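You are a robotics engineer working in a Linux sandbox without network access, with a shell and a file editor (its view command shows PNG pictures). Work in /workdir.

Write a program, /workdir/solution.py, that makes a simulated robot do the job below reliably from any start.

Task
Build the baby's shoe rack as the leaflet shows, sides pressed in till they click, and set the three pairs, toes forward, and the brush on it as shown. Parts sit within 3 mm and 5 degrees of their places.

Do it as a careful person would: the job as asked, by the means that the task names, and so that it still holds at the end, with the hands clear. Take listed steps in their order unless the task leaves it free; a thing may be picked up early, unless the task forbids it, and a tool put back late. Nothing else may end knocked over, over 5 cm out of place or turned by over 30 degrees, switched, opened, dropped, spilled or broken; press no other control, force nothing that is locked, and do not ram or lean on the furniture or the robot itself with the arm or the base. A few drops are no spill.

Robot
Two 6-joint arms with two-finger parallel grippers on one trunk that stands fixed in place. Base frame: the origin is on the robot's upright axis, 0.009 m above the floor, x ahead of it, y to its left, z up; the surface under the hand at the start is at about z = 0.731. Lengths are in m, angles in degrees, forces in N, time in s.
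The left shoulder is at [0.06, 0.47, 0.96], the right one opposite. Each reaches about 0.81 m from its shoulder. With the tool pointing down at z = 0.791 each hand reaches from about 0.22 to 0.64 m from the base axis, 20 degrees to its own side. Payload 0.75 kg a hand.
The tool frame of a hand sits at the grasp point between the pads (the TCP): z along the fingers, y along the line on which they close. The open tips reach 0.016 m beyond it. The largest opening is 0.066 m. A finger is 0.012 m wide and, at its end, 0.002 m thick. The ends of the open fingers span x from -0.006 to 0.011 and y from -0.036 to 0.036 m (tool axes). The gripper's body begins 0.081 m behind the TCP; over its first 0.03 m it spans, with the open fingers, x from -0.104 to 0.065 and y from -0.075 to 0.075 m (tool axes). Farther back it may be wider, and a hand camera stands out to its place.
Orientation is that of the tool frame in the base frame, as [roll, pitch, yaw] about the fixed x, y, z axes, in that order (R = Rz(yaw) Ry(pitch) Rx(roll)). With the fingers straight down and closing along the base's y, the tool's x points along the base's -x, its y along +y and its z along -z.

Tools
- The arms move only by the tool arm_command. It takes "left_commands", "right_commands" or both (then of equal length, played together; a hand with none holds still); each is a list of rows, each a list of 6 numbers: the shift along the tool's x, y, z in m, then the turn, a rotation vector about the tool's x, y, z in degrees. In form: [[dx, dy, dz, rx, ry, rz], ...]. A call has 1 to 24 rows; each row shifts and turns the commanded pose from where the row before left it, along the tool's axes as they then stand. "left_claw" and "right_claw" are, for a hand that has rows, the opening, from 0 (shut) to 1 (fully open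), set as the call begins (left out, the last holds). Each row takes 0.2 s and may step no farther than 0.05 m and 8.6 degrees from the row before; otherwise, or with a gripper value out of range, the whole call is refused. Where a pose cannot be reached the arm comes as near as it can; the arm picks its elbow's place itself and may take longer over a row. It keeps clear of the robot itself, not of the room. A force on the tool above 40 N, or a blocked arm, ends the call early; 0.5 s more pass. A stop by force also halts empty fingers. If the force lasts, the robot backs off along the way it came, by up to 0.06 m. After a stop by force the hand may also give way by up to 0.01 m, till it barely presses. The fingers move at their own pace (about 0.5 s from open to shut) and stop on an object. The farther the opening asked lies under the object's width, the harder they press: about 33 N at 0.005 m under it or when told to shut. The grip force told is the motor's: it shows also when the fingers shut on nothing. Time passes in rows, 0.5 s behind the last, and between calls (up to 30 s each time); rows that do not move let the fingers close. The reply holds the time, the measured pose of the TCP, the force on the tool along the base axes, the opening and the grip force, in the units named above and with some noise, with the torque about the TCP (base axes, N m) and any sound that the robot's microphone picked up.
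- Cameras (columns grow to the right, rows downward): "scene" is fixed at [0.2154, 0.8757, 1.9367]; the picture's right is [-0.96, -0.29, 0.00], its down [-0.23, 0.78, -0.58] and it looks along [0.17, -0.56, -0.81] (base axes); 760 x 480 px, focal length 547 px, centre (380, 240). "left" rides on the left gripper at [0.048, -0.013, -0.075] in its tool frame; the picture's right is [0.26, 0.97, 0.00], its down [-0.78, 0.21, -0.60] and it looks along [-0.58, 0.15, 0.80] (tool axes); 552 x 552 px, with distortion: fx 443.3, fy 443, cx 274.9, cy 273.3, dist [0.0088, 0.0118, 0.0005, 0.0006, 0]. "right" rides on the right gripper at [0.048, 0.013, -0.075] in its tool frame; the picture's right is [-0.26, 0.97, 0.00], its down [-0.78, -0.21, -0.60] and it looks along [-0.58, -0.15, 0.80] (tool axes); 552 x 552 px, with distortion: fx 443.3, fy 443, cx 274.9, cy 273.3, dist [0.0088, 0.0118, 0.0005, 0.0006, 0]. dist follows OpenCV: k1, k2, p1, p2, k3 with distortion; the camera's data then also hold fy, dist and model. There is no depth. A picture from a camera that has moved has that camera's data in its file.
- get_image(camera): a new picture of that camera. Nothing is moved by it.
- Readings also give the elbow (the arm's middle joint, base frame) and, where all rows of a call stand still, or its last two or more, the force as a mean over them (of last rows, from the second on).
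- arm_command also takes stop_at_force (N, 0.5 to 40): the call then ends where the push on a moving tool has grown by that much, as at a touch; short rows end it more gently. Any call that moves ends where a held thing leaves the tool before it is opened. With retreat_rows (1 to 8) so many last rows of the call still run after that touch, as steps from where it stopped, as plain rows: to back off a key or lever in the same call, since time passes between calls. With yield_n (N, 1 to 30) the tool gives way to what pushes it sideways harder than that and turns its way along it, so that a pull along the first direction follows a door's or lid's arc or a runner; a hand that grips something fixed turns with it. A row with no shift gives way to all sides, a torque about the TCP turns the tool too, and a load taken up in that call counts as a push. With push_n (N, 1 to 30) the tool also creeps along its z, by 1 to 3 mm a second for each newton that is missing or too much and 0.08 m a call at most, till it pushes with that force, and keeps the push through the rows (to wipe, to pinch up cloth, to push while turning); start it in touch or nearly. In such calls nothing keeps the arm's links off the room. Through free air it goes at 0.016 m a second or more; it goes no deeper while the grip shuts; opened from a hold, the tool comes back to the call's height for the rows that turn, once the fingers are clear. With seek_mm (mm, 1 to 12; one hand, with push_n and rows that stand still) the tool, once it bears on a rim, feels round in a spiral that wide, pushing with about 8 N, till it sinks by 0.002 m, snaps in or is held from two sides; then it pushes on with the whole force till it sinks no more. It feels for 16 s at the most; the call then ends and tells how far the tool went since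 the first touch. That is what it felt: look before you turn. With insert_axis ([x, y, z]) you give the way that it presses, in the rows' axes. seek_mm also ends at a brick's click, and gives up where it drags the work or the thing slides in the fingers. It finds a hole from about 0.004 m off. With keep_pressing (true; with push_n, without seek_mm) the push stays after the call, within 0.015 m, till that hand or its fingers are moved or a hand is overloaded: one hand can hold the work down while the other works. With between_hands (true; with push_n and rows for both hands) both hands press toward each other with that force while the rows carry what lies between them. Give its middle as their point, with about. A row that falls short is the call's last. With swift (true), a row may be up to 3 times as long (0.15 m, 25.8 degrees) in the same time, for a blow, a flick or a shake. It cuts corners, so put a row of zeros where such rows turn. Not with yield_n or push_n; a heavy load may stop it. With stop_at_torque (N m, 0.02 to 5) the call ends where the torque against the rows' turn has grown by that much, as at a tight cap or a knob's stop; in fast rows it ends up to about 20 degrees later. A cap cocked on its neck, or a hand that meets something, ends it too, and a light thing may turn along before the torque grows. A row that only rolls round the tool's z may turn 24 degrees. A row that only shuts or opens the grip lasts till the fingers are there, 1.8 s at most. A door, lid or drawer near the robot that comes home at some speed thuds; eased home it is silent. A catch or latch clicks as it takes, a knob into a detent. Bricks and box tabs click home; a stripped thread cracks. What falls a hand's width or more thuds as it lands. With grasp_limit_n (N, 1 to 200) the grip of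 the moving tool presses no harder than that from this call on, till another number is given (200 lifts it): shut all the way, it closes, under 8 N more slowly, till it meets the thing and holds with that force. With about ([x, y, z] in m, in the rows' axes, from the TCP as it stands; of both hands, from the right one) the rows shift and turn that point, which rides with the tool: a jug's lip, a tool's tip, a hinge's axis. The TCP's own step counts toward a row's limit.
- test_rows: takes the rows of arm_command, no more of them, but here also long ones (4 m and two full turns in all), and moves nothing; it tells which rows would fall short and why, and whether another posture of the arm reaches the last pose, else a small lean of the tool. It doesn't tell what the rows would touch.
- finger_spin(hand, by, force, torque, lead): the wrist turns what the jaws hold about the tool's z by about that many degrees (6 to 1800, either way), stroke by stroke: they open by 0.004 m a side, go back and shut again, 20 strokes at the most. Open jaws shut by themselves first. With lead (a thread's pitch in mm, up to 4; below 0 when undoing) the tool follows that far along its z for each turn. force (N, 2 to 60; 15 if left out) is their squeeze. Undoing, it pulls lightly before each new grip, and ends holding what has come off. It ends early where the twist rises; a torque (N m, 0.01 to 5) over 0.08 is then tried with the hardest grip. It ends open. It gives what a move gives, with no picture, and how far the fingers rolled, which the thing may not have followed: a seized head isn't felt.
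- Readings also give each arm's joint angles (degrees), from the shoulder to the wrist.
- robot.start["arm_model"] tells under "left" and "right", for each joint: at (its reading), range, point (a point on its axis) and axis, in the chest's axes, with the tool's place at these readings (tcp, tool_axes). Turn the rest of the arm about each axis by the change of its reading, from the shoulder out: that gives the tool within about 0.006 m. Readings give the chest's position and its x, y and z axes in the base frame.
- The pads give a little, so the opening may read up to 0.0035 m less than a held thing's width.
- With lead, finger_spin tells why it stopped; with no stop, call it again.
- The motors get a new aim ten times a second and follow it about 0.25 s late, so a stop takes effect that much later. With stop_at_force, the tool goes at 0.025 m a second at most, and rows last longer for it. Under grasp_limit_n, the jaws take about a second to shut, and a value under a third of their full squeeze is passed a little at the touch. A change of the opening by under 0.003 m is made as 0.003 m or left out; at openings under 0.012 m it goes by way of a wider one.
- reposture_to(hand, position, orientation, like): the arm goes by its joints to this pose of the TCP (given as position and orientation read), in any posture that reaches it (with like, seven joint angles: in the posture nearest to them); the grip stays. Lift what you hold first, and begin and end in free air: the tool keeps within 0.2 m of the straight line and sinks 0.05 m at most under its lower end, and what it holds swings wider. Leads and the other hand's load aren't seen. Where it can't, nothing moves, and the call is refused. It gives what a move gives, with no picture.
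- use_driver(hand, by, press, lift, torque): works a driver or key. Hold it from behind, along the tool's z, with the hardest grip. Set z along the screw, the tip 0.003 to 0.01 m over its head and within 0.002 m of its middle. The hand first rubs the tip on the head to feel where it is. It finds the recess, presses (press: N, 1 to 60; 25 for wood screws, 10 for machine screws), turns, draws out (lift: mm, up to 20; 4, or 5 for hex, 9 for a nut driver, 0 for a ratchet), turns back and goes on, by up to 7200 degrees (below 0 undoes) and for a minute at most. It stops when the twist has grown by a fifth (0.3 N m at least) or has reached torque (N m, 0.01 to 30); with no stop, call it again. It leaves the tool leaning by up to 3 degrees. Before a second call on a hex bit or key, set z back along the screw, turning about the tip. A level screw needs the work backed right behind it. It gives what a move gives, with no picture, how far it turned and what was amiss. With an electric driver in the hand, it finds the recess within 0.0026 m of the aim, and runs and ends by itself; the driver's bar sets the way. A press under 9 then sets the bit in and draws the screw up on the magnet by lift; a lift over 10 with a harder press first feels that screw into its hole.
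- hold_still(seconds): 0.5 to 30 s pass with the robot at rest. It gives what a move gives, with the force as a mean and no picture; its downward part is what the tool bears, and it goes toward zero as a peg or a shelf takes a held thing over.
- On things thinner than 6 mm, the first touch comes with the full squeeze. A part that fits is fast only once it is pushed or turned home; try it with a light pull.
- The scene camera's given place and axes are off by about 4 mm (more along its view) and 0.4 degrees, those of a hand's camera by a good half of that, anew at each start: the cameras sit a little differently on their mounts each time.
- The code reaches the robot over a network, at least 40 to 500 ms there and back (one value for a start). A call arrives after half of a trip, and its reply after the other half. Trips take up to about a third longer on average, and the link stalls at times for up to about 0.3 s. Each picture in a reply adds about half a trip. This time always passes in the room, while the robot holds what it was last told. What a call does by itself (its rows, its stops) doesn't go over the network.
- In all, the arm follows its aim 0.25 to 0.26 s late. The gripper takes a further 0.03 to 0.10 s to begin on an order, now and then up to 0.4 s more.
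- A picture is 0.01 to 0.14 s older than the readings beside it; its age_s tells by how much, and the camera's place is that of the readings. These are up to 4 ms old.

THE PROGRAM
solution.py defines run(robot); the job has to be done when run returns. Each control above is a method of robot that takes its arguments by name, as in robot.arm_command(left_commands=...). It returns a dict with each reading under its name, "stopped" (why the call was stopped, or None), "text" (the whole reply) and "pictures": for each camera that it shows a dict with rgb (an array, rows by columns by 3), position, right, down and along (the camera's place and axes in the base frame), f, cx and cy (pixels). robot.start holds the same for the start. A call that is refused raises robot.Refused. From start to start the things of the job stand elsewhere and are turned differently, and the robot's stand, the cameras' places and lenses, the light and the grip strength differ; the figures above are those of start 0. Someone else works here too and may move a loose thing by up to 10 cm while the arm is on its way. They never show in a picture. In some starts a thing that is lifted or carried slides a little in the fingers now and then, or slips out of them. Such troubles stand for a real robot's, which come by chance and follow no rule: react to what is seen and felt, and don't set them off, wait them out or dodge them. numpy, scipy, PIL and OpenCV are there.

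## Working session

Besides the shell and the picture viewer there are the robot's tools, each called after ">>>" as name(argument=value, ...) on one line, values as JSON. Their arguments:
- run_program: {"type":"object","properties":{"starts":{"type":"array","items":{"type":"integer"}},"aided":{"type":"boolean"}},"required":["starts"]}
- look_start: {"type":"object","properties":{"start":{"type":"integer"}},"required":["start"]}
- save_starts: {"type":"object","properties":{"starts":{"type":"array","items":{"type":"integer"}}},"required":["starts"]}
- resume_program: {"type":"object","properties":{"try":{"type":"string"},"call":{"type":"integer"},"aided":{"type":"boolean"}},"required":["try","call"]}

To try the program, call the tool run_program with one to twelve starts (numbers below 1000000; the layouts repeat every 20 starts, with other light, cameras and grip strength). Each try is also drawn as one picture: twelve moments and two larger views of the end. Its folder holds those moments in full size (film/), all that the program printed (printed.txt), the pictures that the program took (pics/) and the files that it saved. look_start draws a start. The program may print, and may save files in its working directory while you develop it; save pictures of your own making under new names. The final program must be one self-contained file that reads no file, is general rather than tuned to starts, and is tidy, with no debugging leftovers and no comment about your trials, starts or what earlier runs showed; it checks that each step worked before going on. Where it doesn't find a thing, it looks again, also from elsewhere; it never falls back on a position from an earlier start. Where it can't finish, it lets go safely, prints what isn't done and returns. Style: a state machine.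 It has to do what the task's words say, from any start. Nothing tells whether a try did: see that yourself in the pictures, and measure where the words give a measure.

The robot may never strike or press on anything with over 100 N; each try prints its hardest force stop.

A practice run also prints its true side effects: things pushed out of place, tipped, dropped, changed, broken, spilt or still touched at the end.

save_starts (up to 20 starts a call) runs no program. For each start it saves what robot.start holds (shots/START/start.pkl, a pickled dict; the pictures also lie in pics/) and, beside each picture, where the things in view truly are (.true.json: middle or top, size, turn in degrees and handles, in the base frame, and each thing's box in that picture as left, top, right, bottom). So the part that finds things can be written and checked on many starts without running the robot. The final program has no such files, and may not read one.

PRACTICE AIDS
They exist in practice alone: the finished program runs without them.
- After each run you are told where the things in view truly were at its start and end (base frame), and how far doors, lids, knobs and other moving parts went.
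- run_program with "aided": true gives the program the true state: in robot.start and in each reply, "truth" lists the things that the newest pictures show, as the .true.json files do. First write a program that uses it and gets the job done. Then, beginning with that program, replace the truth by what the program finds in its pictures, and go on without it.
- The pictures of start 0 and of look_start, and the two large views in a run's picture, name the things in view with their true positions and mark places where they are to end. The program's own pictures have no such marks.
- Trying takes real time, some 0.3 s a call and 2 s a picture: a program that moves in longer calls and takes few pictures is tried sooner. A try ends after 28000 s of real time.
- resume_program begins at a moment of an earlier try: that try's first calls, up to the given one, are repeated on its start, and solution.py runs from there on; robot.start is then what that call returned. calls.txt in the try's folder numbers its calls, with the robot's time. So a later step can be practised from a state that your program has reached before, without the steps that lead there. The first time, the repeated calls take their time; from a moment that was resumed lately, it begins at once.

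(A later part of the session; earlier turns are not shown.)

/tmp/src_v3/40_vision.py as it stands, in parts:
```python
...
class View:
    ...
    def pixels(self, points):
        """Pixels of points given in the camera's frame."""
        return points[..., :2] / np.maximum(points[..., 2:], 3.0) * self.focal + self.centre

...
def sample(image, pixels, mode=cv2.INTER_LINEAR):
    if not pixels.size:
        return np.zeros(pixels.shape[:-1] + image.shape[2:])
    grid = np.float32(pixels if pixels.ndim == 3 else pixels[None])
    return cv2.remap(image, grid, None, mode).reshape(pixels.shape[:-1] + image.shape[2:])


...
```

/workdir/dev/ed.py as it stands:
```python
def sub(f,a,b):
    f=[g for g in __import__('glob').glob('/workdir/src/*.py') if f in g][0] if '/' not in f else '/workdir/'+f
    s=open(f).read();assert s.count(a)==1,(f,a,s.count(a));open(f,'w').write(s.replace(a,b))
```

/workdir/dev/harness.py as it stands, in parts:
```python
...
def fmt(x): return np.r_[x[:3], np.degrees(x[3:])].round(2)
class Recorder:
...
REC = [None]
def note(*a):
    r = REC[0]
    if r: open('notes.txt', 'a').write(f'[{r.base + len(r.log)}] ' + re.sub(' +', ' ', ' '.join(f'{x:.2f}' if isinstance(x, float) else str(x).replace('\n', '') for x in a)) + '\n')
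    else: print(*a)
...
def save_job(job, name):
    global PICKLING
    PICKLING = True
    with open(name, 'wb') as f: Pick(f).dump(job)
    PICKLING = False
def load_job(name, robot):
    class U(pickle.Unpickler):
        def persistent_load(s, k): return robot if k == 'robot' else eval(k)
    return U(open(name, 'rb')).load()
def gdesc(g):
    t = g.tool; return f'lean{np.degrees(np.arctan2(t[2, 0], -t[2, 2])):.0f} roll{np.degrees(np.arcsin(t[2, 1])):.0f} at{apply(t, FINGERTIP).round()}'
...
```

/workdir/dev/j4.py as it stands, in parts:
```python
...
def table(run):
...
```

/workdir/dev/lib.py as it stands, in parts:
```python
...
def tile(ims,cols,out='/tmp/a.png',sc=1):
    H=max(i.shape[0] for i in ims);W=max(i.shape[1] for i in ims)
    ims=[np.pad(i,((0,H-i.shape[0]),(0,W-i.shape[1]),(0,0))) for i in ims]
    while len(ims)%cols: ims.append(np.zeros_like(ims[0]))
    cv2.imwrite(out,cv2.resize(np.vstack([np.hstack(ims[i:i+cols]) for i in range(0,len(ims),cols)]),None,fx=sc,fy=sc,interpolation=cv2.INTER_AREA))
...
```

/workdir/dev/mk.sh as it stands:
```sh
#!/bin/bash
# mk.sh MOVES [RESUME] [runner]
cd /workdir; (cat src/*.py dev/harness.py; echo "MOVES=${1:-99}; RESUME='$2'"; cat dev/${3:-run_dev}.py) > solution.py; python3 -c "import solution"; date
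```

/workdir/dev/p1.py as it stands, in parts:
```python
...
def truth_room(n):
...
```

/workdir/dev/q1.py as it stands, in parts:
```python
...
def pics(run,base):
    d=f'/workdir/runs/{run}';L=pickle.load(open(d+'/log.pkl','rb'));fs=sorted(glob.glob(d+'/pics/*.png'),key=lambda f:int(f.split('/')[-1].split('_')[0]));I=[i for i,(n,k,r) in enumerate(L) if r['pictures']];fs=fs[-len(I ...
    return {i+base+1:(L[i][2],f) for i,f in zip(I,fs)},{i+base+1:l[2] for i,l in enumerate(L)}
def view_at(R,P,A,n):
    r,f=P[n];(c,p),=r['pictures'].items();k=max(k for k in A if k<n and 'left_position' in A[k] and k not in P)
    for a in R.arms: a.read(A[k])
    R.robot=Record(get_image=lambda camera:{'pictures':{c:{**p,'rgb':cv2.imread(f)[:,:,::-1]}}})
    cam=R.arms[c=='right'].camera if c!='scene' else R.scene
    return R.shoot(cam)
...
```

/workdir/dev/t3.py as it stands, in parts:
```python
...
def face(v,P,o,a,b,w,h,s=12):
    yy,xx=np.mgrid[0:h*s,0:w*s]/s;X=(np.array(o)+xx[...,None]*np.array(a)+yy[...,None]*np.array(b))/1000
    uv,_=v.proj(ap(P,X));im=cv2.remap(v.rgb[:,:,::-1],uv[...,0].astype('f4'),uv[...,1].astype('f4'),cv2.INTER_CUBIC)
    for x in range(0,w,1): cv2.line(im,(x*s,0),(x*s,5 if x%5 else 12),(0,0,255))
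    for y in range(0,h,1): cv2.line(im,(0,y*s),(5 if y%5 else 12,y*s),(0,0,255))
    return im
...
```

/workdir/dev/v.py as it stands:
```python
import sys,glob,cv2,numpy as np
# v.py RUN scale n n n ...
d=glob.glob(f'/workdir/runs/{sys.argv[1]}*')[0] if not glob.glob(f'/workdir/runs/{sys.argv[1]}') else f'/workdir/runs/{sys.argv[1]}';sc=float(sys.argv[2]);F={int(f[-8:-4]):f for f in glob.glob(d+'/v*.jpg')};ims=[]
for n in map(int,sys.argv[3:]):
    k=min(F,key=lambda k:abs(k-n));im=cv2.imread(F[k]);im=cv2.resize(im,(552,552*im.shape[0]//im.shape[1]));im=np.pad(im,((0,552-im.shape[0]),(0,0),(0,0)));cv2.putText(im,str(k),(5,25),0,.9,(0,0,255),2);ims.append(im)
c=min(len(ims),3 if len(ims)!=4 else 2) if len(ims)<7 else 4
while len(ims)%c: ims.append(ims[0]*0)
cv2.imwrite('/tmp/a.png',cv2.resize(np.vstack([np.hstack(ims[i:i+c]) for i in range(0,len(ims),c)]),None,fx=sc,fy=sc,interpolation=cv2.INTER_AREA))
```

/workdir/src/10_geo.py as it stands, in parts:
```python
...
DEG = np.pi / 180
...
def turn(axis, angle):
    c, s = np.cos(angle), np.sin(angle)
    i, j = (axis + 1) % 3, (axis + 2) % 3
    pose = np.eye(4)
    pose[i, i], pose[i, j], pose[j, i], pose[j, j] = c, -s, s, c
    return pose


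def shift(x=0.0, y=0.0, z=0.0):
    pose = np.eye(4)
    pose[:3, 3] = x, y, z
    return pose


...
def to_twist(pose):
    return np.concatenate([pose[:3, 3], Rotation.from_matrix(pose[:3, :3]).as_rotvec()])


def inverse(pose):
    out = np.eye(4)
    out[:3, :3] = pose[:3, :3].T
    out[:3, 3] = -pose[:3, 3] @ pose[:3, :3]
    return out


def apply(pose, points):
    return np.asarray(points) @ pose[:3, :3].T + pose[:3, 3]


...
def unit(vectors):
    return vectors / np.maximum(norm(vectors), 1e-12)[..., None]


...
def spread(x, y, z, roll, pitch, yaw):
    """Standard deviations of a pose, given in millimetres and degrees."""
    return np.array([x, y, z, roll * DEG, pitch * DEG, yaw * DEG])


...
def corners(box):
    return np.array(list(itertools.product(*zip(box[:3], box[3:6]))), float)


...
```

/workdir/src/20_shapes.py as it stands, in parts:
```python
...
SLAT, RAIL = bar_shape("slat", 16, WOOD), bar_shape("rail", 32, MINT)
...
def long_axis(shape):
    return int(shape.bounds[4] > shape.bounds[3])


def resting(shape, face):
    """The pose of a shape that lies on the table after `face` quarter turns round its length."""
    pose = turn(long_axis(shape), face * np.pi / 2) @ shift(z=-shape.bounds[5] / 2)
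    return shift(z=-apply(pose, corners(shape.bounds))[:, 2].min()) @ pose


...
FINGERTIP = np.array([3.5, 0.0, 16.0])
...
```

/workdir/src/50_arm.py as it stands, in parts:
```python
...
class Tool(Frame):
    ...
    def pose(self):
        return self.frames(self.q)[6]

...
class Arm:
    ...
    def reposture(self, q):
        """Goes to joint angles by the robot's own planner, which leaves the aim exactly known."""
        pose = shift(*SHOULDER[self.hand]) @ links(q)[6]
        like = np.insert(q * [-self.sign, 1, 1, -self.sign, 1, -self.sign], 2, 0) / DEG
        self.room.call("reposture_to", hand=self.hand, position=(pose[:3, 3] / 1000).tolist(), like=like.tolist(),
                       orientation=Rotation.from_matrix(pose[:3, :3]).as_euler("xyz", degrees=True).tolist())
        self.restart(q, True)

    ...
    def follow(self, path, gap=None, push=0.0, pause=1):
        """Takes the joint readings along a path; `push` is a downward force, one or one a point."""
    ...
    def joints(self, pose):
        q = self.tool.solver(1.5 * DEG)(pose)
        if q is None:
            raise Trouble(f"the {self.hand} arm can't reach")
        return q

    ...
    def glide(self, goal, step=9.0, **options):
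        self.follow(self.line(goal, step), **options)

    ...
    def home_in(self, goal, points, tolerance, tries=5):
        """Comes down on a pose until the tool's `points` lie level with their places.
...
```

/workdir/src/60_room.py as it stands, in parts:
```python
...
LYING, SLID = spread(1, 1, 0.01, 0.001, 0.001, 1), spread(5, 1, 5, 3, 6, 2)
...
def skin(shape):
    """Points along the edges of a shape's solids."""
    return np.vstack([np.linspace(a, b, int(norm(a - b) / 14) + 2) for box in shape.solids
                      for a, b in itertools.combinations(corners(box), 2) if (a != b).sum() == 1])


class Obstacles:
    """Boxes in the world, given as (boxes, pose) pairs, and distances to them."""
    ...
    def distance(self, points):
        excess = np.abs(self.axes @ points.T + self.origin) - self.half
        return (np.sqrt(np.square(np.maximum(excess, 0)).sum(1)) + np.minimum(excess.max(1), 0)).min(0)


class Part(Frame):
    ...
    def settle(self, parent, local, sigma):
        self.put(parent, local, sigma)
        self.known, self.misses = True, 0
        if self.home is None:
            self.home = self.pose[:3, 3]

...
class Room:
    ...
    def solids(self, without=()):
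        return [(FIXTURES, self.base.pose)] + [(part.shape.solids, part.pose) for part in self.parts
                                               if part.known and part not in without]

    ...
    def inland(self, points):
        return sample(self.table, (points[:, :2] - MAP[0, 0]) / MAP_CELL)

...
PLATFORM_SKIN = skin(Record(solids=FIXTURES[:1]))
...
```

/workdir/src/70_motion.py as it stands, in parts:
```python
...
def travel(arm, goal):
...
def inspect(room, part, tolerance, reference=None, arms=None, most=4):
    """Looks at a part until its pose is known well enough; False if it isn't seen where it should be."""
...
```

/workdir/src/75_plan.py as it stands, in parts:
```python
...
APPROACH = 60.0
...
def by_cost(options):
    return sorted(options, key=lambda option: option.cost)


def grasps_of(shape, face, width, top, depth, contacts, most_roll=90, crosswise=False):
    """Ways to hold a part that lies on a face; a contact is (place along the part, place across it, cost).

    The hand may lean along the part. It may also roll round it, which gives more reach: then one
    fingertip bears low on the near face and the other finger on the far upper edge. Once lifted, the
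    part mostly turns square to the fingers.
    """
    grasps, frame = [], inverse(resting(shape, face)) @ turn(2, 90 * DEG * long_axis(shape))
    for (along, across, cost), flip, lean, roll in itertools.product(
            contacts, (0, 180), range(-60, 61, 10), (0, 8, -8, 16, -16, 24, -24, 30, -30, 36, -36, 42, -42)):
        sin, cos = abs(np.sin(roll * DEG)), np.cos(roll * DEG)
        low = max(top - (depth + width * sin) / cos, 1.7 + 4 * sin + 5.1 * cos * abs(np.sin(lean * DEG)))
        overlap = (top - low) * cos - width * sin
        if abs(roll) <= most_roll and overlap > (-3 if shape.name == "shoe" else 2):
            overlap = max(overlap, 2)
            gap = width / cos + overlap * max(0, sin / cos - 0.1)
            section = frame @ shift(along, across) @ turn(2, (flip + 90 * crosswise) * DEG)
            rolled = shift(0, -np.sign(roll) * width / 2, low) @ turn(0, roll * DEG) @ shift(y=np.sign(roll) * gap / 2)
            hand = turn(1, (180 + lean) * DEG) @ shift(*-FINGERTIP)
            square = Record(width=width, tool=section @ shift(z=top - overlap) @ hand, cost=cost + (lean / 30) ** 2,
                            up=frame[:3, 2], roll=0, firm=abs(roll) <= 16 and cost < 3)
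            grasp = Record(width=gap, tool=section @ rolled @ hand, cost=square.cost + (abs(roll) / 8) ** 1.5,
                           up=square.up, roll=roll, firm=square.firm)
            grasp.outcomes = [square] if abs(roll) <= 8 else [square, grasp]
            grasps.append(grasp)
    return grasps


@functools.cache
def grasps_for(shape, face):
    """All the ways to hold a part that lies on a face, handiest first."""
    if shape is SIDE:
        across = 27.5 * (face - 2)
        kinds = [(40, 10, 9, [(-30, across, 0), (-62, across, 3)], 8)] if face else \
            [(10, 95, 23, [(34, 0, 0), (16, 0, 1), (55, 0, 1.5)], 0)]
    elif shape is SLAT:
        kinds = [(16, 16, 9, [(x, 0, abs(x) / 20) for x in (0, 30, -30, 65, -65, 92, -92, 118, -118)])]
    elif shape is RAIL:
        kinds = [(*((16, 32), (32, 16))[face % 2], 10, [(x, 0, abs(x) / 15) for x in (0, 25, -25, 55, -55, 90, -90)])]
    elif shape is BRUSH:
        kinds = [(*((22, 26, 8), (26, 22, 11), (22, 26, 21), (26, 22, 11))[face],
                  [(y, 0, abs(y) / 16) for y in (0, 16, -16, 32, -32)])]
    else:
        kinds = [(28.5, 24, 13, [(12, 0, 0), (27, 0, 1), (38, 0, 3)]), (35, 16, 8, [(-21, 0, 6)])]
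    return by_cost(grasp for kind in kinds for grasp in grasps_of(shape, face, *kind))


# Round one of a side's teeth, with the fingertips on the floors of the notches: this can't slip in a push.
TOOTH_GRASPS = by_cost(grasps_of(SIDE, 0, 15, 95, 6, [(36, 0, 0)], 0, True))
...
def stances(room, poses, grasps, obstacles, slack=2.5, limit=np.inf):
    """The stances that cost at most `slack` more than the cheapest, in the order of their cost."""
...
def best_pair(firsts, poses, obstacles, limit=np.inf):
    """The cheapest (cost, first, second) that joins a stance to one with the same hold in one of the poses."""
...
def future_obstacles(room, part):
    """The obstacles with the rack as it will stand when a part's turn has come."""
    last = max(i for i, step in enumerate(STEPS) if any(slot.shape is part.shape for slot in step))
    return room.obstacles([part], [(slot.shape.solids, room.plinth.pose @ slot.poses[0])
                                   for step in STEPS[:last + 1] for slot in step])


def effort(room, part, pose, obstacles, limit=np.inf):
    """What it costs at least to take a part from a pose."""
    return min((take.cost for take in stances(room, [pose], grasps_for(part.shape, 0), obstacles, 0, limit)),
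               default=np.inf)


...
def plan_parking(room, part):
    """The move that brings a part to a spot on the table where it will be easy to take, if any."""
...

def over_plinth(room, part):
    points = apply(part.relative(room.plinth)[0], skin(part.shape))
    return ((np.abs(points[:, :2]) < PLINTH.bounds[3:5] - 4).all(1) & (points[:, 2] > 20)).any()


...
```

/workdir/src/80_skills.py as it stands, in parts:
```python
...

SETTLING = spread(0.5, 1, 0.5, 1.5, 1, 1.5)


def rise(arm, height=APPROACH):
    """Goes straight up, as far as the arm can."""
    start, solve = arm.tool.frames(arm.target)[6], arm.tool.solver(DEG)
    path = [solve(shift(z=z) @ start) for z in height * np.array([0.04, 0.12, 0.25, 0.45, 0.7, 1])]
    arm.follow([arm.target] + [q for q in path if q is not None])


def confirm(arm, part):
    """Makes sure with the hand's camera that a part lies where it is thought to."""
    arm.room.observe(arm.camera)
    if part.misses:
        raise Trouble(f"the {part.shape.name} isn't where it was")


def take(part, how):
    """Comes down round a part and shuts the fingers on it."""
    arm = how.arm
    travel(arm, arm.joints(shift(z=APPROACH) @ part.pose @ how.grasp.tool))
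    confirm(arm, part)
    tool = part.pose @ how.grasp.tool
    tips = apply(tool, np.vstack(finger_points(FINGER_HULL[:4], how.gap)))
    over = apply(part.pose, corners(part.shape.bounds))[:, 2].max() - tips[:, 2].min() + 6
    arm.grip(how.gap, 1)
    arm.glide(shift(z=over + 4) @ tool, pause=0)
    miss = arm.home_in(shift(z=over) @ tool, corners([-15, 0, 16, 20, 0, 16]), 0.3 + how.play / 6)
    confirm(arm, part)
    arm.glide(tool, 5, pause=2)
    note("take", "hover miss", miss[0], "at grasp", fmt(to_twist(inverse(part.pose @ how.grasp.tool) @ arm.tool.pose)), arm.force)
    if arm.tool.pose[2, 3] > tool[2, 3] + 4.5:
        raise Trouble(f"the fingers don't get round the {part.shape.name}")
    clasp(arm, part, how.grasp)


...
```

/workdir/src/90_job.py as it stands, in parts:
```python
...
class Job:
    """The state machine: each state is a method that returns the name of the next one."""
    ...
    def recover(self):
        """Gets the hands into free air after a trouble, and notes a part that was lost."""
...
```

View /tmp/a.png

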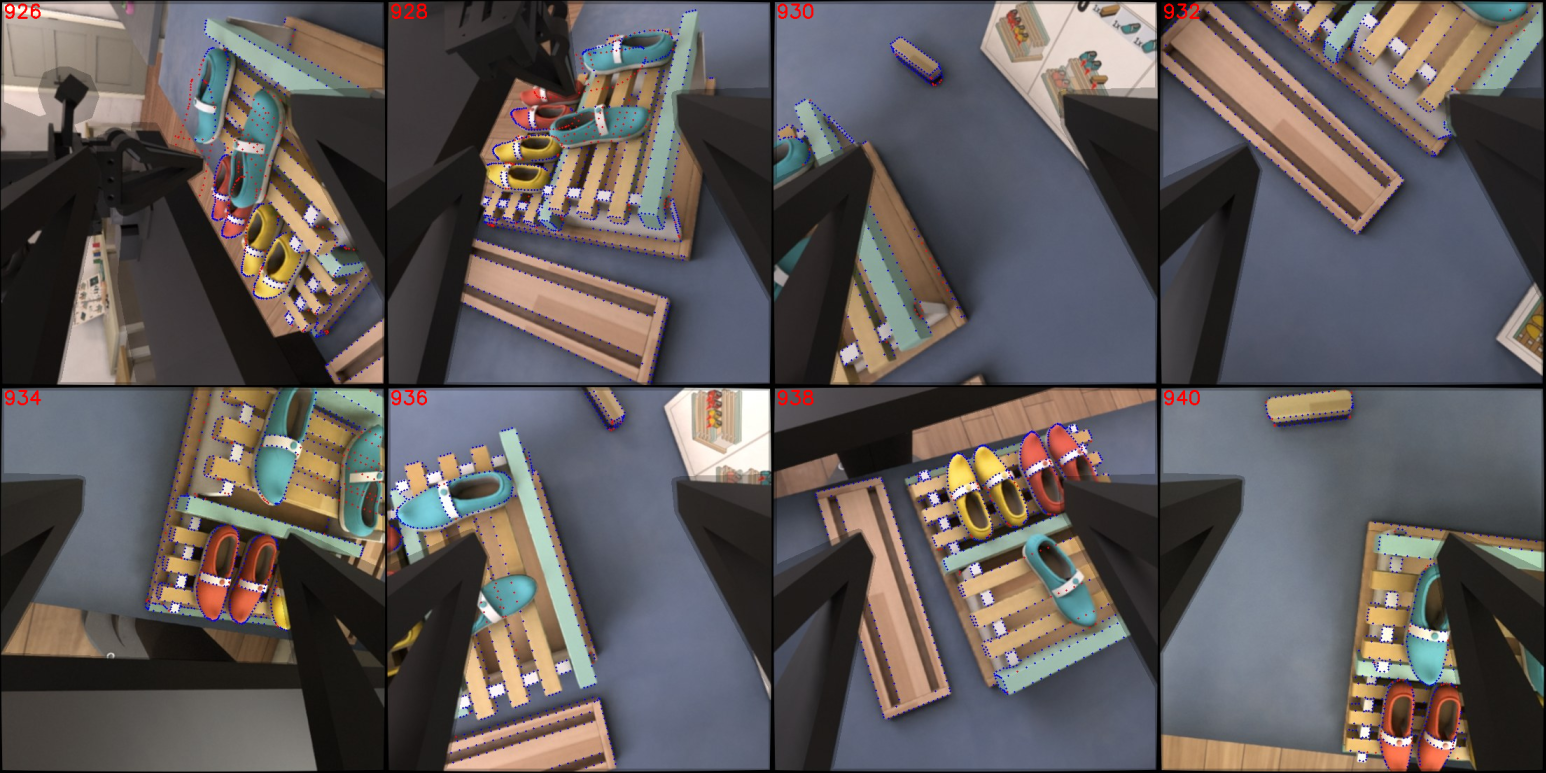

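```bash
cp -r /workdir/src /tmp/src_v4; cd /workdir/dev && cat > /tmp/e1.py <<'E'
from ed import sub
sub('75_plan','''# Round one of a side's teeth''','''@functools.cache
def touches_for(shape, face):
    """All the ways to set the shut fingertips on top of a part that lies on a face."""
    frame, touches = inverse(resting(shape, face)) @ turn(2, 90 * DEG * long_axis(shape)), []
    end, _, top = apply(inverse(frame), corners(shape.bounds)).max(0)
    spots = [(-28, -3.5 * shape.curve, 18.5)] if shape.name == "shoe" and not face else \\
        [(share * end, 0, top) for share in (0, 0.35, -0.35, 0.7, -0.7)]
    for spot, yaw, lean in itertools.product(spots, range(0, 360, 20), (0, 20, -20, 32, -32, 42, -42, 50, -50)):
        hand = turn(2, yaw * DEG) @ turn(1, (180 + lean) * DEG) @ shift(*-FINGERTIP)
        touch = Record(width=0, tool=frame @ shift(*spot) @ shift(z=5 * abs(np.sin(lean * DEG))) @ hand,
                       cost=abs(spot[0]) / end + (lean / 30) ** 2, up=frame[:3, 2])
        touch.outcomes = [touch]
        touches.append(touch)
    return by_cost(touches)


# Round one of a side's teeth''')
sub('75_plan','''def over_plinth(room, part):''','''def plan_drag(room, part):
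    """The move that draws a part over the table, under the fingertips, to where it is easier to take, if any.

    Drawn straight across its length, a narrow part would tip over.
    """
    obstacles, later = room.obstacles([part]), future_obstacles(room, part)
    touches = stances(room, [part.pose], touches_for(part.shape, 0), obstacles)[:60]
    others, outline = Obstacles(room.solids([part])[1:]), apply(part.pose, skin(part.shape))
    near, brink = min(6, others.distance(outline).min() - 1), min(25, room.inland(outline).min())
    now = min(12, effort(room, part, part.pose, later))
    cost, move = np.inf, None
    for length, slant in itertools.product((40, 70, 100), np.arange(15, 360, 15) * DEG) if touches else ():
        way = length * unit(turn(2, slant)[:3, :3] @ part.pose[:3, long_axis(part.shape)] * [1, 1, 0])
        swept = np.vstack([outline + share * way for share in np.linspace(0.15, 1, 7)])
        if others.distance(swept).min() > near and room.inland(swept).min() >= brink:
            there, take, leave = best_pair(touches, [shift(*way) @ part.pose], obstacles)
            onward = effort(room, part, leave.pose, later, now - 1) if take else np.inf
            total = there / 2 + onward + length / 100 + 5 * np.sin(slant) ** 4
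            if total < cost:
                cost, move = total, Record(part=part, slot=None, cost=total, take=take, leave=leave)
    return move


def over_plinth(room, part):''')
sub('80_skills','''def take(part, how):
    """Comes down round a part and shuts the fingers on it."""
    arm = how.arm
    travel(arm, arm.joints(shift(z=APPROACH) @ part.pose @ how.grasp.tool))
    confirm(arm, part)
''','''def hover(part, how):
    """Brings the hand over a part; the robot's aim drifts with every row, so it is set afresh here."""
    arm = how.arm
    travel(arm, arm.joints(shift(z=APPROACH) @ part.pose @ how.grasp.tool))
    arm.reposture(arm.target)
    confirm(arm, part)


def drag(part, how, way):
    """Sets the shut fingertips on a part and draws it over the table."""
    arm = how.arm
    hover(part, how)
    tool = part.pose @ how.grasp.tool
    arm.glide(shift(z=12) @ tool, gap=0, pause=0)
    arm.home_in(shift(z=8) @ tool, [FINGERTIP], 1.2)
    arm.glide(tool, 3, pause=0)
    arm.follow([arm.target] * 3, push=DRAG_FORCE * np.array([0.3, 0.7, 1]))
    note("drag", arm.force, fmt(to_twist(inverse(tool) @ arm.tool.pose)))
    arm.glide(shift(*way) @ tool, 5, push=DRAG_FORCE)
    note("drag", arm.force, fmt(to_twist(inverse(shift(*way) @ tool) @ arm.tool.pose)))
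    arm.follow([arm.tool.q], pause=0)
    part.settle(None, shift(*way) @ part.pose, LYING * [8, 8, 1, 1, 1, 8])
    rise(arm)


def take(part, how):
    """Comes down round a part and shuts the fingers on it."""
    arm = how.arm
    hover(part, how)
''')
sub('80_skills','''SETTLING = spread(0.5, 1, 0.5, 1.5, 1, 1.5)
''','''SETTLING = spread(0.5, 1, 0.5, 1.5, 1, 1.5)
DRAG_FORCE = 4.0
''')
sub('75_plan','''low = max(top - (depth + width * sin) / cos, 1.7 + 4 * sin''','''low = max(top - (depth + width * sin) / cos, 1.7 + 6 * sin''')
E
python3 /tmp/e1.py 2>&1 | tail -3; cat ed.py; cat > run_drag.py <<'E'
def run(robot):
    rec = REC[0] = Recorder(robot)
    try:
        job, state = Job(rec), "start"
        while state != "choose": state = getattr(job, state)()
        room = job.room; save_job(job, f'job{len(rec.log):04d}.pkl')
        E = sorted(((effort(room, p, p.pose, room.obstacles(room.pieces)), i) for i, p in enumerate(room.parts) if i > 4), reverse=True)
        for e, i in E[:3]:
            p = room.parts[i]; t = time.process_time(); m = plan_drag(room, p)
            if not m: print(p.shape.name, round(e, 1), 'no drag'); continue
            way = m.leave.pose[:3, 3] - p.pose[:3, 3]; P0 = p.pose
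            try:
                drag(p, m.take, way); ok = inspect(room, p, 1)
                print(len(rec.log), p.shape.name, round(e, 1), gdesc(m.take.grasp), 'way', (way @ P0[:3, :3]).round(), ok, fmt(to_twist(inverse(P0) @ p.pose)).round(), round(effort(room, p, p.pose, room.obstacles([p])), 1), 'cpu', round(time.process_time() - t))
            except Trouble as t: print(p.shape.name, t); job.recover()
    except Exception: print(traceback.format_exc()[-600:])
    finally: pickle.dump(rec.log, open('log.pkl', 'wb'))
E
```

```text
  File "/tmp/e1.py", line 1, in <module>
    from ed import sub
ModuleNotFoundError: No module named 'ed'
def sub(f,a,b):
    f=[g for g in __import__('glob').glob('/workdir/src/*.py') if f in g][0] if '/' not in f else '/workdir/'+f
    s=open(f).read();assert s.count(a)==1,(f,a,s.count(a));open(f,'w').write(s.replace(a,b))
```

```bash
cd /workdir/dev && python3 - < /tmp/e1.py && cat > r2.py <<'E'
from p1 import *
for n in (18,11,13,17):
    room=truth_room(n)
    E = sorted(((effort(room, p, p.pose, room.obstacles(room.pieces)), i) for i, p in enumerate(room.parts) if i > 4), reverse=True)
    for e,i in E[:3]:
        p=room.parts[i];t=time.time();m=plan_drag(room,p)
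        print(n,p.shape.name,round(e,1),m and (gdesc(m.take.grasp),((m.leave.pose[:3,3]-p.pose[:3,3])@p.pose[:3,:3]).round(),round(m.cost,1),round(effort(room,p,m.leave.pose,room.obstacles([p])),1)),round(time.time()-t))
E
python3 r2.py
```

```text
18 shoe inf ('lean-42 roll0 at[  3. -28.  22.]', array([ 26., -97.,   0.]), np.float64(8.3), np.float64(5.4)) 2
18 brush 6.1 ('lean-42 roll0 at[ -0. -31.  29.]', array([ 26., -97.,   0.]), np.float64(5.1), np.float64(1.7)) 2
18 shoe 0.2 None 0
11 slat 6.5 ('lean20 roll0 at[ 0.  0. 18.]', array([-61.,  35.,   0.]), np.float64(2.0), np.float64(0.7)) 2
11 brush 4.0 ('lean-32 roll0 at[ 0.  0. 29.]', array([18., 68.,  0.]), np.float64(4.8), np.float64(2.8)) 4
11 shoe 0.5 None 0
13 brush 5.9 ('lean42 roll0 at[ 0.  0. 29.]', array([35., 61.,  0.]), np.float64(5.6), np.float64(3.4)) 3
13 shoe 1.9 None 0
13 shoe 1.3 ('lean-20 roll0 at[  3. -28.  20.]', array([ 35., -61.,   0.]), np.float64(1.8), np.float64(0.3)) 1
17 shoe 6.7 ('lean-50 roll0 at[ -4. -28.  22.]', array([26., 97.,  0.]), np.float64(10.3), np.float64(5.7)) 1
17 brush 0.4 None 1
17 shoe 0.2 None 1
```

```bash
cd /workdir/dev && ./mk.sh 99 "" run_drag
```

```text
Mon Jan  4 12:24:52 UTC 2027
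```

>>> run_program(starts=[118,111,113,117], aided=true)

```text
start 118: the program ran to its end; ended at 216 s after 99 calls; force stops 0; side effects: none; picture: runs/026_start118/film.png
truly, at the start (base frame, m): rack plinth middle [0.464, 0.043, 0.756], turned -82.0 degrees; rack slat middle [0.267, 0.291, 0.756], turned -74.0 degrees; rack slat middle [0.309, 0.303, 0.756], turned -77.0 degrees; rack slat middle [0.385, 0.365, 0.756], turned 105.0 degrees; heel rail middle [0.349, 0.312, 0.764], turned -76.0 degrees; rack slat middle [0.431, 0.332, 0.756], turned -77.0 degrees; rack slat middle [0.472, 0.341, 0.756], turned -78.0 degrees; rack slat middle [0.582, 0.365, 0.756], turned -73.0 degrees; heel rail middle [0.518, 0.357, 0.764], turned -74.0 degrees; pram shoe middle [0.712, -0.19, 0.762], turned 98.0 degrees; pram shoe middle [0.767, -0.289, 0.762], turned 26.0 degrees; pram shoe middle [0.446, -0.31, 0.762], turned 110.0 degrees; pram shoe middle [0.66, -0.309, 0.762], turned -41.0 degrees; pram shoe middle [0.575, -0.246, 0.762], turned 104.0 degrees; pram shoe middle [0.513, -0.379, 0.762], turned -49.0 degrees; small shoe brush middle [0.66, 0.064, 0.761], turned -179.0 degrees
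truly, at the end (base frame, m): rack plinth middle [0.464, 0.043, 0.756], turned -82.0 degrees; rack slat middle [0.267, 0.291, 0.756], turned -74.0 degrees; rack slat middle [0.309, 0.303, 0.756], turned -77.0 degrees; rack slat middle [0.385, 0.365, 0.756], turned 105.0 degrees; heel rail middle [0.349, 0.312, 0.764], turned -76.0 degrees; rack slat middle [0.431, 0.332, 0.756], turned -77.0 degrees; rack slat middle [0.472, 0.341, 0.756], turned -78.0 degrees; rack slat middle [0.582, 0.365, 0.756], turned -73.0 degrees; heel rail middle [0.518, 0.357, 0.764], turned -74.0 degrees; pram shoe middle [0.714, -0.192, 0.762], turned 95.0 degrees; pram shoe middle [0.77, -0.289, 0.762], turned 24.0 degrees; pram shoe middle [0.446, -0.31, 0.762], turned 110.0 degrees; pram shoe middle [0.66, -0.309, 0.762], turned -41.0 degrees; pram shoe middle [0.575, -0.246, 0.762], turned 104.0 degrees; pram shoe middle [0.513, -0.379, 0.762], turned -49.0 degrees; small shoe brush middle [0.666, 0.06, 0.761], turned -169.0 degrees
70 shoe inf lean-42 roll0 at[ -4. -28.  22.] way [71. 71. -1.] False [72. 70. -1. -0.  0. -1.] 4.6 cpu 3
84 brush 5.9 lean-42 roll0 at[ 0. 31. 29.] way [-26.  97.   1.] False [-25.  96.   1.  -0.   0.  -0.] 1.7 cpu 3
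99 shoe 2.5 lean32 roll0 at[  3. -28.  21.] way [ 28. -28.  -1.] False [ 29. -29.  -1.   0.  -0.   0.] 2.4 cpu 2

start 111: the program ran to its end; ended at 232 s after 94 calls; force stops 0; side effects: none; picture: runs/026_start111/film.png
truly, at the start (base frame, m): rack plinth middle [0.362, 0.017, 0.754], turned -91.0 degrees; rack slat middle [0.183, 0.331, 0.754], turned -87.0 degrees; rack slat middle [0.219, 0.316, 0.754], turned -89.0 degrees; rack slat middle [0.335, 0.297, 0.754], turned -88.0 degrees; heel rail middle [0.299, 0.317, 0.762], turned -87.0 degrees; rack slat middle [0.375, 0.314, 0.754], turned -84.0 degrees; rack slat middle [0.432, 0.335, 0.754], turned -82.0 degrees; rack slat middle [0.573, 0.232, 0.754], turned -80.0 degrees; heel rail middle [0.498, 0.361, 0.762], turned -90.0 degrees; pram shoe middle [0.671, -0.257, 0.76], turned 96.0 degrees; pram shoe middle [0.507, -0.436, 0.76], turned -101.0 degrees; pram shoe middle [0.573, -0.213, 0.76], turned 176.0 degrees; pram shoe middle [0.29, -0.401, 0.76], turned 97.0 degrees; pram shoe middle [0.331, -0.268, 0.76], turned 88.0 degrees; pram shoe middle [0.417, -0.341, 0.76], turned 85.0 degrees; small shoe brush middle [0.613, -0.06, 0.759], turned -169.0 degrees
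truly, at the end (base frame, m): rack plinth middle [0.362, 0.017, 0.754], turned -91.0 degrees; rack slat middle [0.183, 0.331, 0.754], turned -87.0 degrees; rack slat middle [0.241, 0.365, 0.754], turned -88.0 degrees; rack slat middle [0.335, 0.297, 0.754], turned -88.0 degrees; heel rail middle [0.299, 0.317, 0.762], turned -87.0 degrees; rack slat middle [0.375, 0.314, 0.754], turned -84.0 degrees; rack slat middle [0.432, 0.335, 0.754], turned -82.0 degrees; rack slat middle [0.573, 0.232, 0.754], turned -80.0 degrees; heel rail middle [0.498, 0.361, 0.762], turned -90.0 degrees; pram shoe middle [0.671, -0.257, 0.76], turned 96.0 degrees; pram shoe middle [0.507, -0.436, 0.76], turned -101.0 degrees; pram shoe middle [0.573, -0.213, 0.76], turned 176.0 degrees; pram shoe middle [0.29, -0.401, 0.76], turned 97.0 degrees; pram shoe middle [0.331, -0.268, 0.76], turned 88.0 degrees; pram shoe middle [0.417, -0.341, 0.76], turned 85.0 degrees; small shoe brush middle [0.602, -0.003, 0.759], turned -169.0 degrees
slat inf no drag
78 slat 4.9 lean-20 roll0 at[ 0.  0. 18.] way [ 61. -35.   0.] True [ 51. -23.   0.  -0.   0.   0.] 1.1 cpu 4
94 brush 4.4 lean-32 roll0 at[ -0. -16.  29.] way [  -0. -100.    1.] False [   1. -100.    1.   -0.    0.    0.] 2.5 cpu 5

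start 113: the program ran to its end; ended at 223 s after 76 calls; force stops 0; side effects: none; picture: runs/026_start113/film.png
truly, at the start (base frame, m): rack plinth middle [0.428, 0.001, 0.745], turned -85.0 degrees; rack slat middle [0.279, 0.291, 0.745], turned -83.0 degrees; rack slat middle [0.312, 0.28, 0.745], turned -83.0 degrees; rack slat middle [0.401, 0.284, 0.745], turned -83.0 degrees; heel rail middle [0.347, 0.292, 0.753], turned -86.0 degrees; rack slat middle [0.456, 0.303, 0.745], turned -77.0 degrees; rack slat middle [0.63, 0.239, 0.745], turned 101.0 degrees; rack slat middle [0.555, 0.31, 0.745], turned -81.0 degrees; heel rail middle [0.507, 0.301, 0.753], turned -85.0 degrees; pram shoe middle [0.656, -0.327, 0.751], turned 21.0 degrees; pram shoe middle [0.669, -0.13, 0.751], turned 99.0 degrees; pram shoe middle [0.508, -0.463, 0.751], turned 74.0 degrees; pram shoe middle [0.371, -0.416, 0.751], turned 162.0 degrees; pram shoe middle [0.519, -0.289, 0.751], turned 82.0 degrees; pram shoe middle [0.479, -0.38, 0.751], turned 88.0 degrees; small shoe brush middle [0.711, -0.217, 0.75], turned -167.0 degrees
truly, at the end (base frame, m): rack plinth middle [0.428, 0.001, 0.745], turned -85.0 degrees; rack slat middle [0.279, 0.291, 0.745], turned -83.0 degrees; rack slat middle [0.312, 0.28, 0.745], turned -83.0 degrees; rack slat middle [0.401, 0.284, 0.745], turned -83.0 degrees; heel rail middle [0.347, 0.292, 0.753], turned -86.0 degrees; rack slat middle [0.456, 0.303, 0.745], turned -77.0 degrees; rack slat middle [0.63, 0.239, 0.745], turned 101.0 degrees; rack slat middle [0.555, 0.31, 0.745], turned -81.0 degrees; heel rail middle [0.507, 0.301, 0.753], turned -85.0 degrees; pram shoe middle [0.656, -0.327, 0.751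], turned 21.0 degrees; pram shoe middle [0.669, -0.13, 0.751], turned 99.0 degrees; pram shoe middle [0.508, -0.463, 0.751], turned 74.0 degrees; pram shoe middle [0.371, -0.416, 0.751], turned 162.0 degrees; pram shoe middle [0.519, -0.289, 0.751], turned 82.0 degrees; pram shoe middle [0.479, -0.38, 0.751], turned 88.0 degrees; small shoe brush middle [0.707, -0.225, 0.748], turned -162.0 degrees
76 brush 6.0 lean42 roll0 at[ 0.  0. 29.] way [-20. -35.   0.] False [-19. -35.   0.  -0.   0.  -0.] 3.7 cpu 4
shoe 2.1 no drag
shoe 1.1 no drag

start 117: the program ran to its end; ended at 253 s after 85 calls; force stops 0; side effects: wr shoe teal l is still touched; picture: runs/026_start117/film.png
truly, at the start (base frame, m): rack plinth middle [0.421, 0.087, 0.753], turned -92.0 degrees; rack slat middle [0.299, 0.363, 0.753], turned -96.0 degrees; rack slat middle [0.348, 0.41, 0.753], turned -93.0 degrees; rack slat middle [0.434, 0.397, 0.753], turned -93.0 degrees; heel rail middle [0.395, 0.369, 0.761], turned 88.0 degrees; rack slat middle [0.472, 0.384, 0.753], turned -92.0 degrees; rack slat middle [0.524, 0.411, 0.753], turned -92.0 degrees; rack slat middle [0.625, 0.378, 0.753], turned -89.0 degrees; heel rail middle [0.556, 0.38, 0.761], turned -92.0 degrees; pram shoe middle [0.617, -0.242, 0.759], turned 117.0 degrees; pram shoe middle [0.418, -0.392, 0.759], turned 3.0 degrees; pram shoe middle [0.299, -0.207, 0.759], turned 75.0 degrees; pram shoe middle [0.296, -0.309, 0.759], turned 43.0 degrees; pram shoe middle [0.474, -0.26, 0.759], turned 176.0 degrees; pram shoe middle [0.642, 0.032, 0.759], turned 174.0 degrees; small shoe brush middle [0.67, -0.353, 0.758], turned 148.0 degrees
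truly, at the end (base frame, m): rack plinth middle [0.421, 0.087, 0.753], turned -92.0 degrees; rack slat middle [0.299, 0.363, 0.753], turned -96.0 degrees; rack slat middle [0.348, 0.41, 0.753], turned -93.0 degrees; rack slat middle [0.434, 0.397, 0.753], turned -93.0 degrees; heel rail middle [0.395, 0.369, 0.761], turned 88.0 degrees; rack slat middle [0.472, 0.384, 0.753], turned -92.0 degrees; rack slat middle [0.524, 0.411, 0.753], turned -92.0 degrees; rack slat middle [0.625, 0.378, 0.753], turned -89.0 degrees; heel rail middle [0.556, 0.38, 0.761], turned -92.0 degrees; pram shoe middle [0.617, -0.242, 0.759], turned 117.0 degrees; pram shoe middle [0.418, -0.392, 0.759], turned 3.0 degrees; pram shoe middle [0.299, -0.207, 0.759], turned 75.0 degrees; pram shoe middle [0.296, -0.309, 0.759], turned 43.0 degrees; pram shoe middle [0.474, -0.26, 0.759], turned 176.0 degrees; pram shoe middle [0.631, 0.097, 0.923], turned 79.0 degrees; small shoe brush middle [0.67, -0.353, 0.758], turned 148.0 degrees
85 shoe 7.3 lean-50 roll0 at[ -4. -28.  22.] way [10. 39.  0.] False [11. 38.  0. -0. -0.  0.] 6.8 cpu 2
brush 0.7 no drag
shoe 0.5 no drag
```

```bash
cd /workdir/dev && grep -h "drag" ../runs/026_start*/notes.txt | cut -c1-120; python3 v.py 026_start117 0.5 79 81 83 85
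```

```text
[71] drag [-1. -2.3 7.9] [ 0.42 -1.06 0.95 0.02 -0.21 0.1 ]
[72] drag [-1.9 1.2 0.4] [ 1.17 -0.7 0.83 -0.09 0.13 0.04]
[86] drag [-0.4 1.2 0.9] [ 9.28 -0.47 4.63 -0.02 1.17 -0.03]
[87] drag [ 2.5 2.7 -0.8] [19.55 7.89 16.97 -0.93 2.58 0.22]
[69] drag [5.1 1.8 9.1] [ 1.59 1.24 -0.88 -0.21 0.38 0.02]
[70] drag [ 2.2 1. -0.5] [-16.38 -3.76 10.2 0.74 -1.74 0.37]
[77] drag [ 3.6 -3.4 9.3] [-5.44 -6.14 -1.2 0.6 -1.01 0.09]
[78] drag [ 2.4 -4.2 9.9] [ -4.66 -13.08 -0.3 0.87 -1.04 0.41]
[63] drag [-0.4 0.6 6.2] [ 0.15 5.37 -0.66 -0.32 0.04 -0.3 ]
[64] drag [2.9 4.7 3.6] [14.52 25.68 10.06 -1.53 1.76 -1.25]
[77] drag [ 1.3 -0.9 6.4] [-1.79 -0.12 -0.2 -0.03 -0.29 0.37]
[78] drag [ 3.2 -2.3 -1.1] [19.69 -9.37 14.07 1.58 2.35 -0.19]
[92] drag [-1.8 -0.5 12.3] [ 2.24 -1.12 -2.61 0.32 0.01 -0.36]
[93] drag [ 3.9 1.4 -1. ] [-11.09 -3.57 9.31 0.78 -1.51 -0.17]
```

View /tmp/a.png

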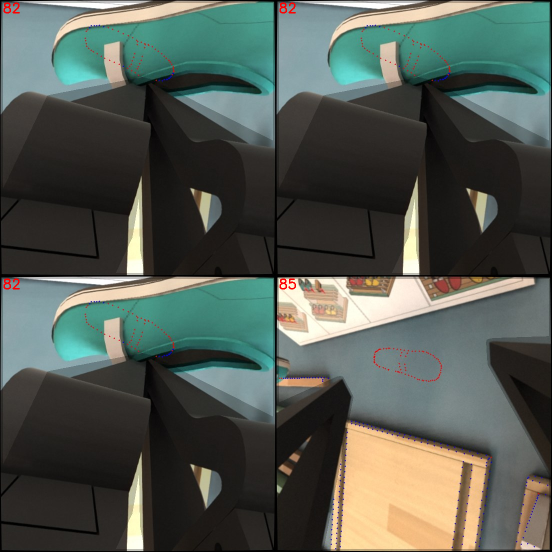

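```bash
cd /workdir/dev && cat > r3.py <<'E'
from q1 import *
run='025_start111';f=sorted(glob.glob(f'/workdir/runs/{run}/job*.pkl'))[0];R=load_job(f,None).room;P,A=pics(run,0);n0=int(f[-8:-4])
part=min(R.pieces,key=lambda p:p.pose[0,3]);L=[]
for n in P:
    if 5<n<420:
        v=view_at(R,P,A,n);s=sample(np.ones_like(v.clear),v.pixels(apply(inverse(v.pose)@part.pose,skin(SLAT))),cv2.INTER_NEAREST).mean()
        if s>.5: L.append((v.pose[2,3]/max(1,v.pose[0,3]-170),n,v))
ims=[]
for _,n,v in sorted(L,key=lambda l:l[0])[:3]:
    im=np.uint8(255*(v.rgb[:,:,::-1]/255)**.55).copy()
    for q in v.pixels(apply(inverse(v.pose)@R.base.pose,PLATFORM_SKIN)): 
        if abs(q).max()<900: cv2.circle(im,tuple(np.int32(q).tolist()),1,(0,0,255),-1)
    ims.append(im);print(n,v.pose[:3,3])
tile(ims,3)
E
python3 r3.py; cat run_lim.py; grep -h "out of reach\|itself" ../runs/*/notes.txt | cut -c1-220 | head -5
```

```text
265 [575.837 373.155 228.202]
321 [ 535.549 -120.776  228.04 ]
202 [ 482.506 -255.553  243.691]
def run(robot):
    rec = REC[0] = Recorder(robot); R = Room(rec); a = R.arms[0]
    a.reposture(a.rest)
    for q1 in (55, 62, 65, 66, 67, 68, 68.5, 69, 69.5, 70, 70.5, 71, 72, 66):
        q = np.array([10, q1, 28, 0, 42, 0]) * DEG
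        try: a.send([q] * 4, None)
        except Trouble as t: note(t); a.aim = q
        note(q1, np.degrees(a.tool.q), rec.log[-1][2]['left_joint angles'])
[142] Traceback (most recent call last): File "solution.py", line 1671, in run state = getattr(job, state)() File "solution.py", line 1583, in place press(arm) ~~~~~^^^^^ File "solution.py", line 1459, in press arm.follo
[14] EXTRA {'left hand out of reach, approached as far as the arm can': 'row 1 (row 1: joint 2 at its end (1 is at the shoulder); short by 0.007 m and 1.0 degrees)'}
[14] the left arm was stopped: out of reach
[404] EXTRA {'left hand out of reach, approached as far as the arm can': "row 2 (row 2: the arm would meet the robot's body; short by 0.013 m and 0.0 degrees)"}
[404] TROUBLE pick the left arm was stopped: out of reach
```

View /tmp/a.png

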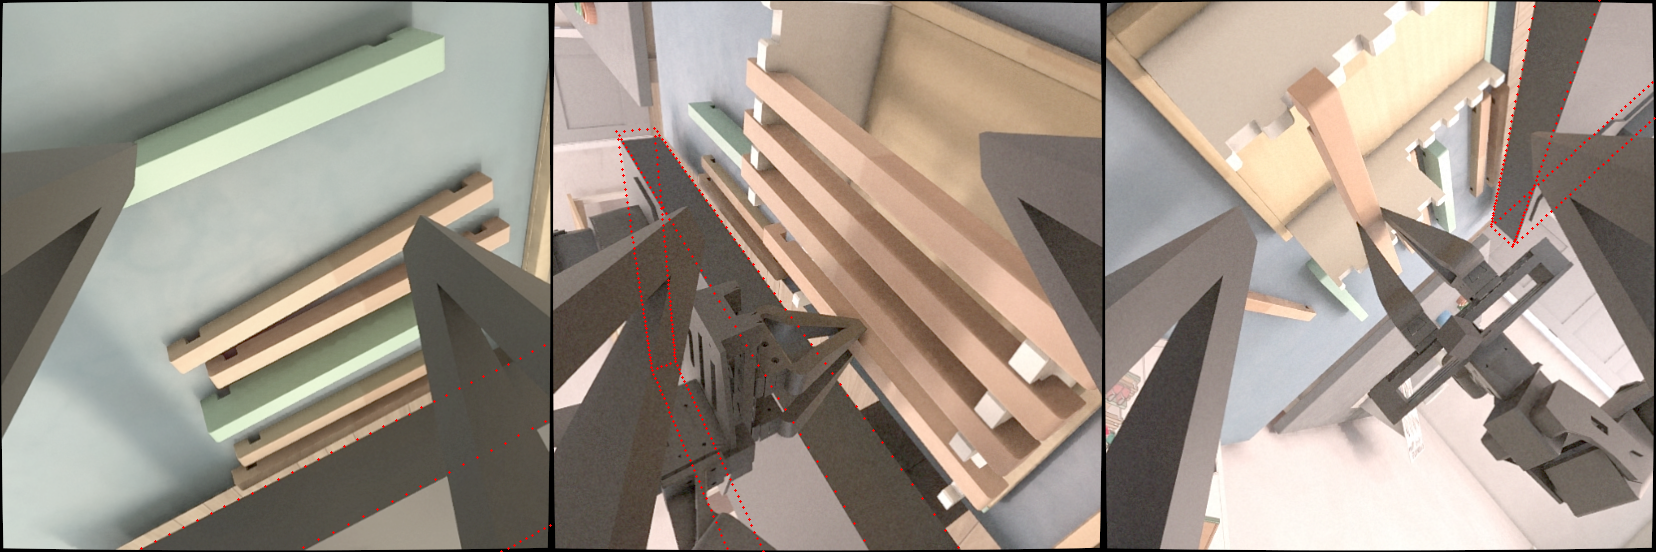

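```bash
cd /workdir/dev && python3 - <<'E'
from ed import sub
sub('75_plan','''        kinds = [(28.5, 24, 13, [(12, 0, 0), (27, 0, 1), (38, 0, 3)]), (35, 16, 8, [(-21, 0, 6)])]''','''        kinds = [(28.5, 24, 13, [(12, 0, 0), (27, 0, 1), (38, 0, 3)], 16), (35, 16, 8, [(-21, 0, 6)], 8),
                 (3, 29, 11, [(25, across, 4) for across in (12.5, -12.5)])]''')
sub('75_plan','''        if abs(roll) <= most_roll and overlap > (-3 if shape.name == "shoe" else 2):
            overlap = max(overlap, 2)
''','''        if abs(roll) <= most_roll and overlap > 2:
''')
sub('75_plan','''    """All the ways to set the shut fingertips on top of a part that lies on a face."""''','''    """All the ways to set the shut fingertips on top of a bar that lies on a face."""''')
sub('75_plan','''    spots = [(-28, -3.5 * shape.curve, 18.5)] if shape.name == "shoe" and not face else \\
        [(share * end, 0, top) for share in (0, 0.35, -0.35, 0.7, -0.7)]
    for spot, yaw, lean in itertools.product(spots, range(0, 360, 20), (0, 20, -20, 32, -32, 42, -42, 50, -50)):
        hand = turn(2, yaw * DEG) @ turn(1, (180 + lean) * DEG) @ shift(*-FINGERTIP)
        touch = Record(width=0, tool=frame @ shift(*spot) @ shift(z=5 * abs(np.sin(lean * DEG))) @ hand,
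                       cost=abs(spot[0]) / end + (lean / 30) ** 2, up=frame[:3, 2])
''','''    for along, across, yaw, lean in itertools.product((0, 45, -45, 85, -85), (0, 5, -5), range(0, 360, 30),
                                                      (0, 20, -20, 35, -35)):
        hand = turn(2, yaw * DEG) @ turn(1, (180 + lean) * DEG) @ shift(*-FINGERTIP)
        touch = Record(width=0, tool=frame @ shift(along, across, top + 5 * abs(np.sin(lean * DEG))) @ hand,
                       cost=abs(along) / 100 + abs(across) / 2 + (lean / 30) ** 2, up=frame[:3, 2])
''')
sub('75_plan','''    end, _, top = apply(inverse(frame), corners(shape.bounds)).max(0)
''','''    top = apply(inverse(frame), corners(shape.bounds))[:, 2].max()
''')
E
cat > run_drag.py <<'E'
def run(robot):
    rec = REC[0] = Recorder(robot)
    try:
        job, state = Job(rec), "start"
        while state != "choose": state = getattr(job, state)()
        room = job.room; save_job(job, f'job{len(rec.log):04d}.pkl')
        E = sorted(((effort(room, p, p.pose, room.obstacles(room.pieces)), i) for i, p in enumerate(room.parts) if i > 4), reverse=True)
        for e, i in E[:3][::-1]:
            if e < 2: continue
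            p = room.parts[i]; t = time.process_time(); m = plan_parking(room, p); P0 = p.pose
            try:
                if m:
                    job.move = m; m.goal = inverse(room.plinth.pose) @ m.leave.pose; state = 'pick'
                    while state != "choose": state = getattr(job, state)()
                    print(len(rec.log), p.shape.name, round(e, 1), gdesc(m.take.grasp), p.known, fmt(to_twist(inverse(m.leave.pose) @ p.pose)).round())
                    continue
                m = plan_drag(room, p) if p.shape is SLAT else None
                if not m: print(p.shape.name, round(e, 1), 'no move'); continue
                way = m.leave.pose[:3, 3] - p.pose[:3, 3]
                drag(p, m.take, way); ok = inspect(room, p, 1)
                print(len(rec.log), p.shape.name, round(e, 1), gdesc(m.take.grasp), 'way', (way @ P0[:3, :3]).round(), ok, fmt(to_twist(inverse(P0) @ p.pose)).round(), round(effort(room, p, p.pose, room.obstacles([p])), 1), 'cpu', round(time.process_time() - t))
            except Trouble as t: print(len(rec.log), p.shape.name, gdesc(m.take.grasp), t); job.recover()
    except Exception: print(traceback.format_exc()[-600:])
    finally: pickle.dump(rec.log, open('log.pkl', 'wb'))
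E
./mk.sh 99 "" run_drag
```

```text
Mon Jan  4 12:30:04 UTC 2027
```

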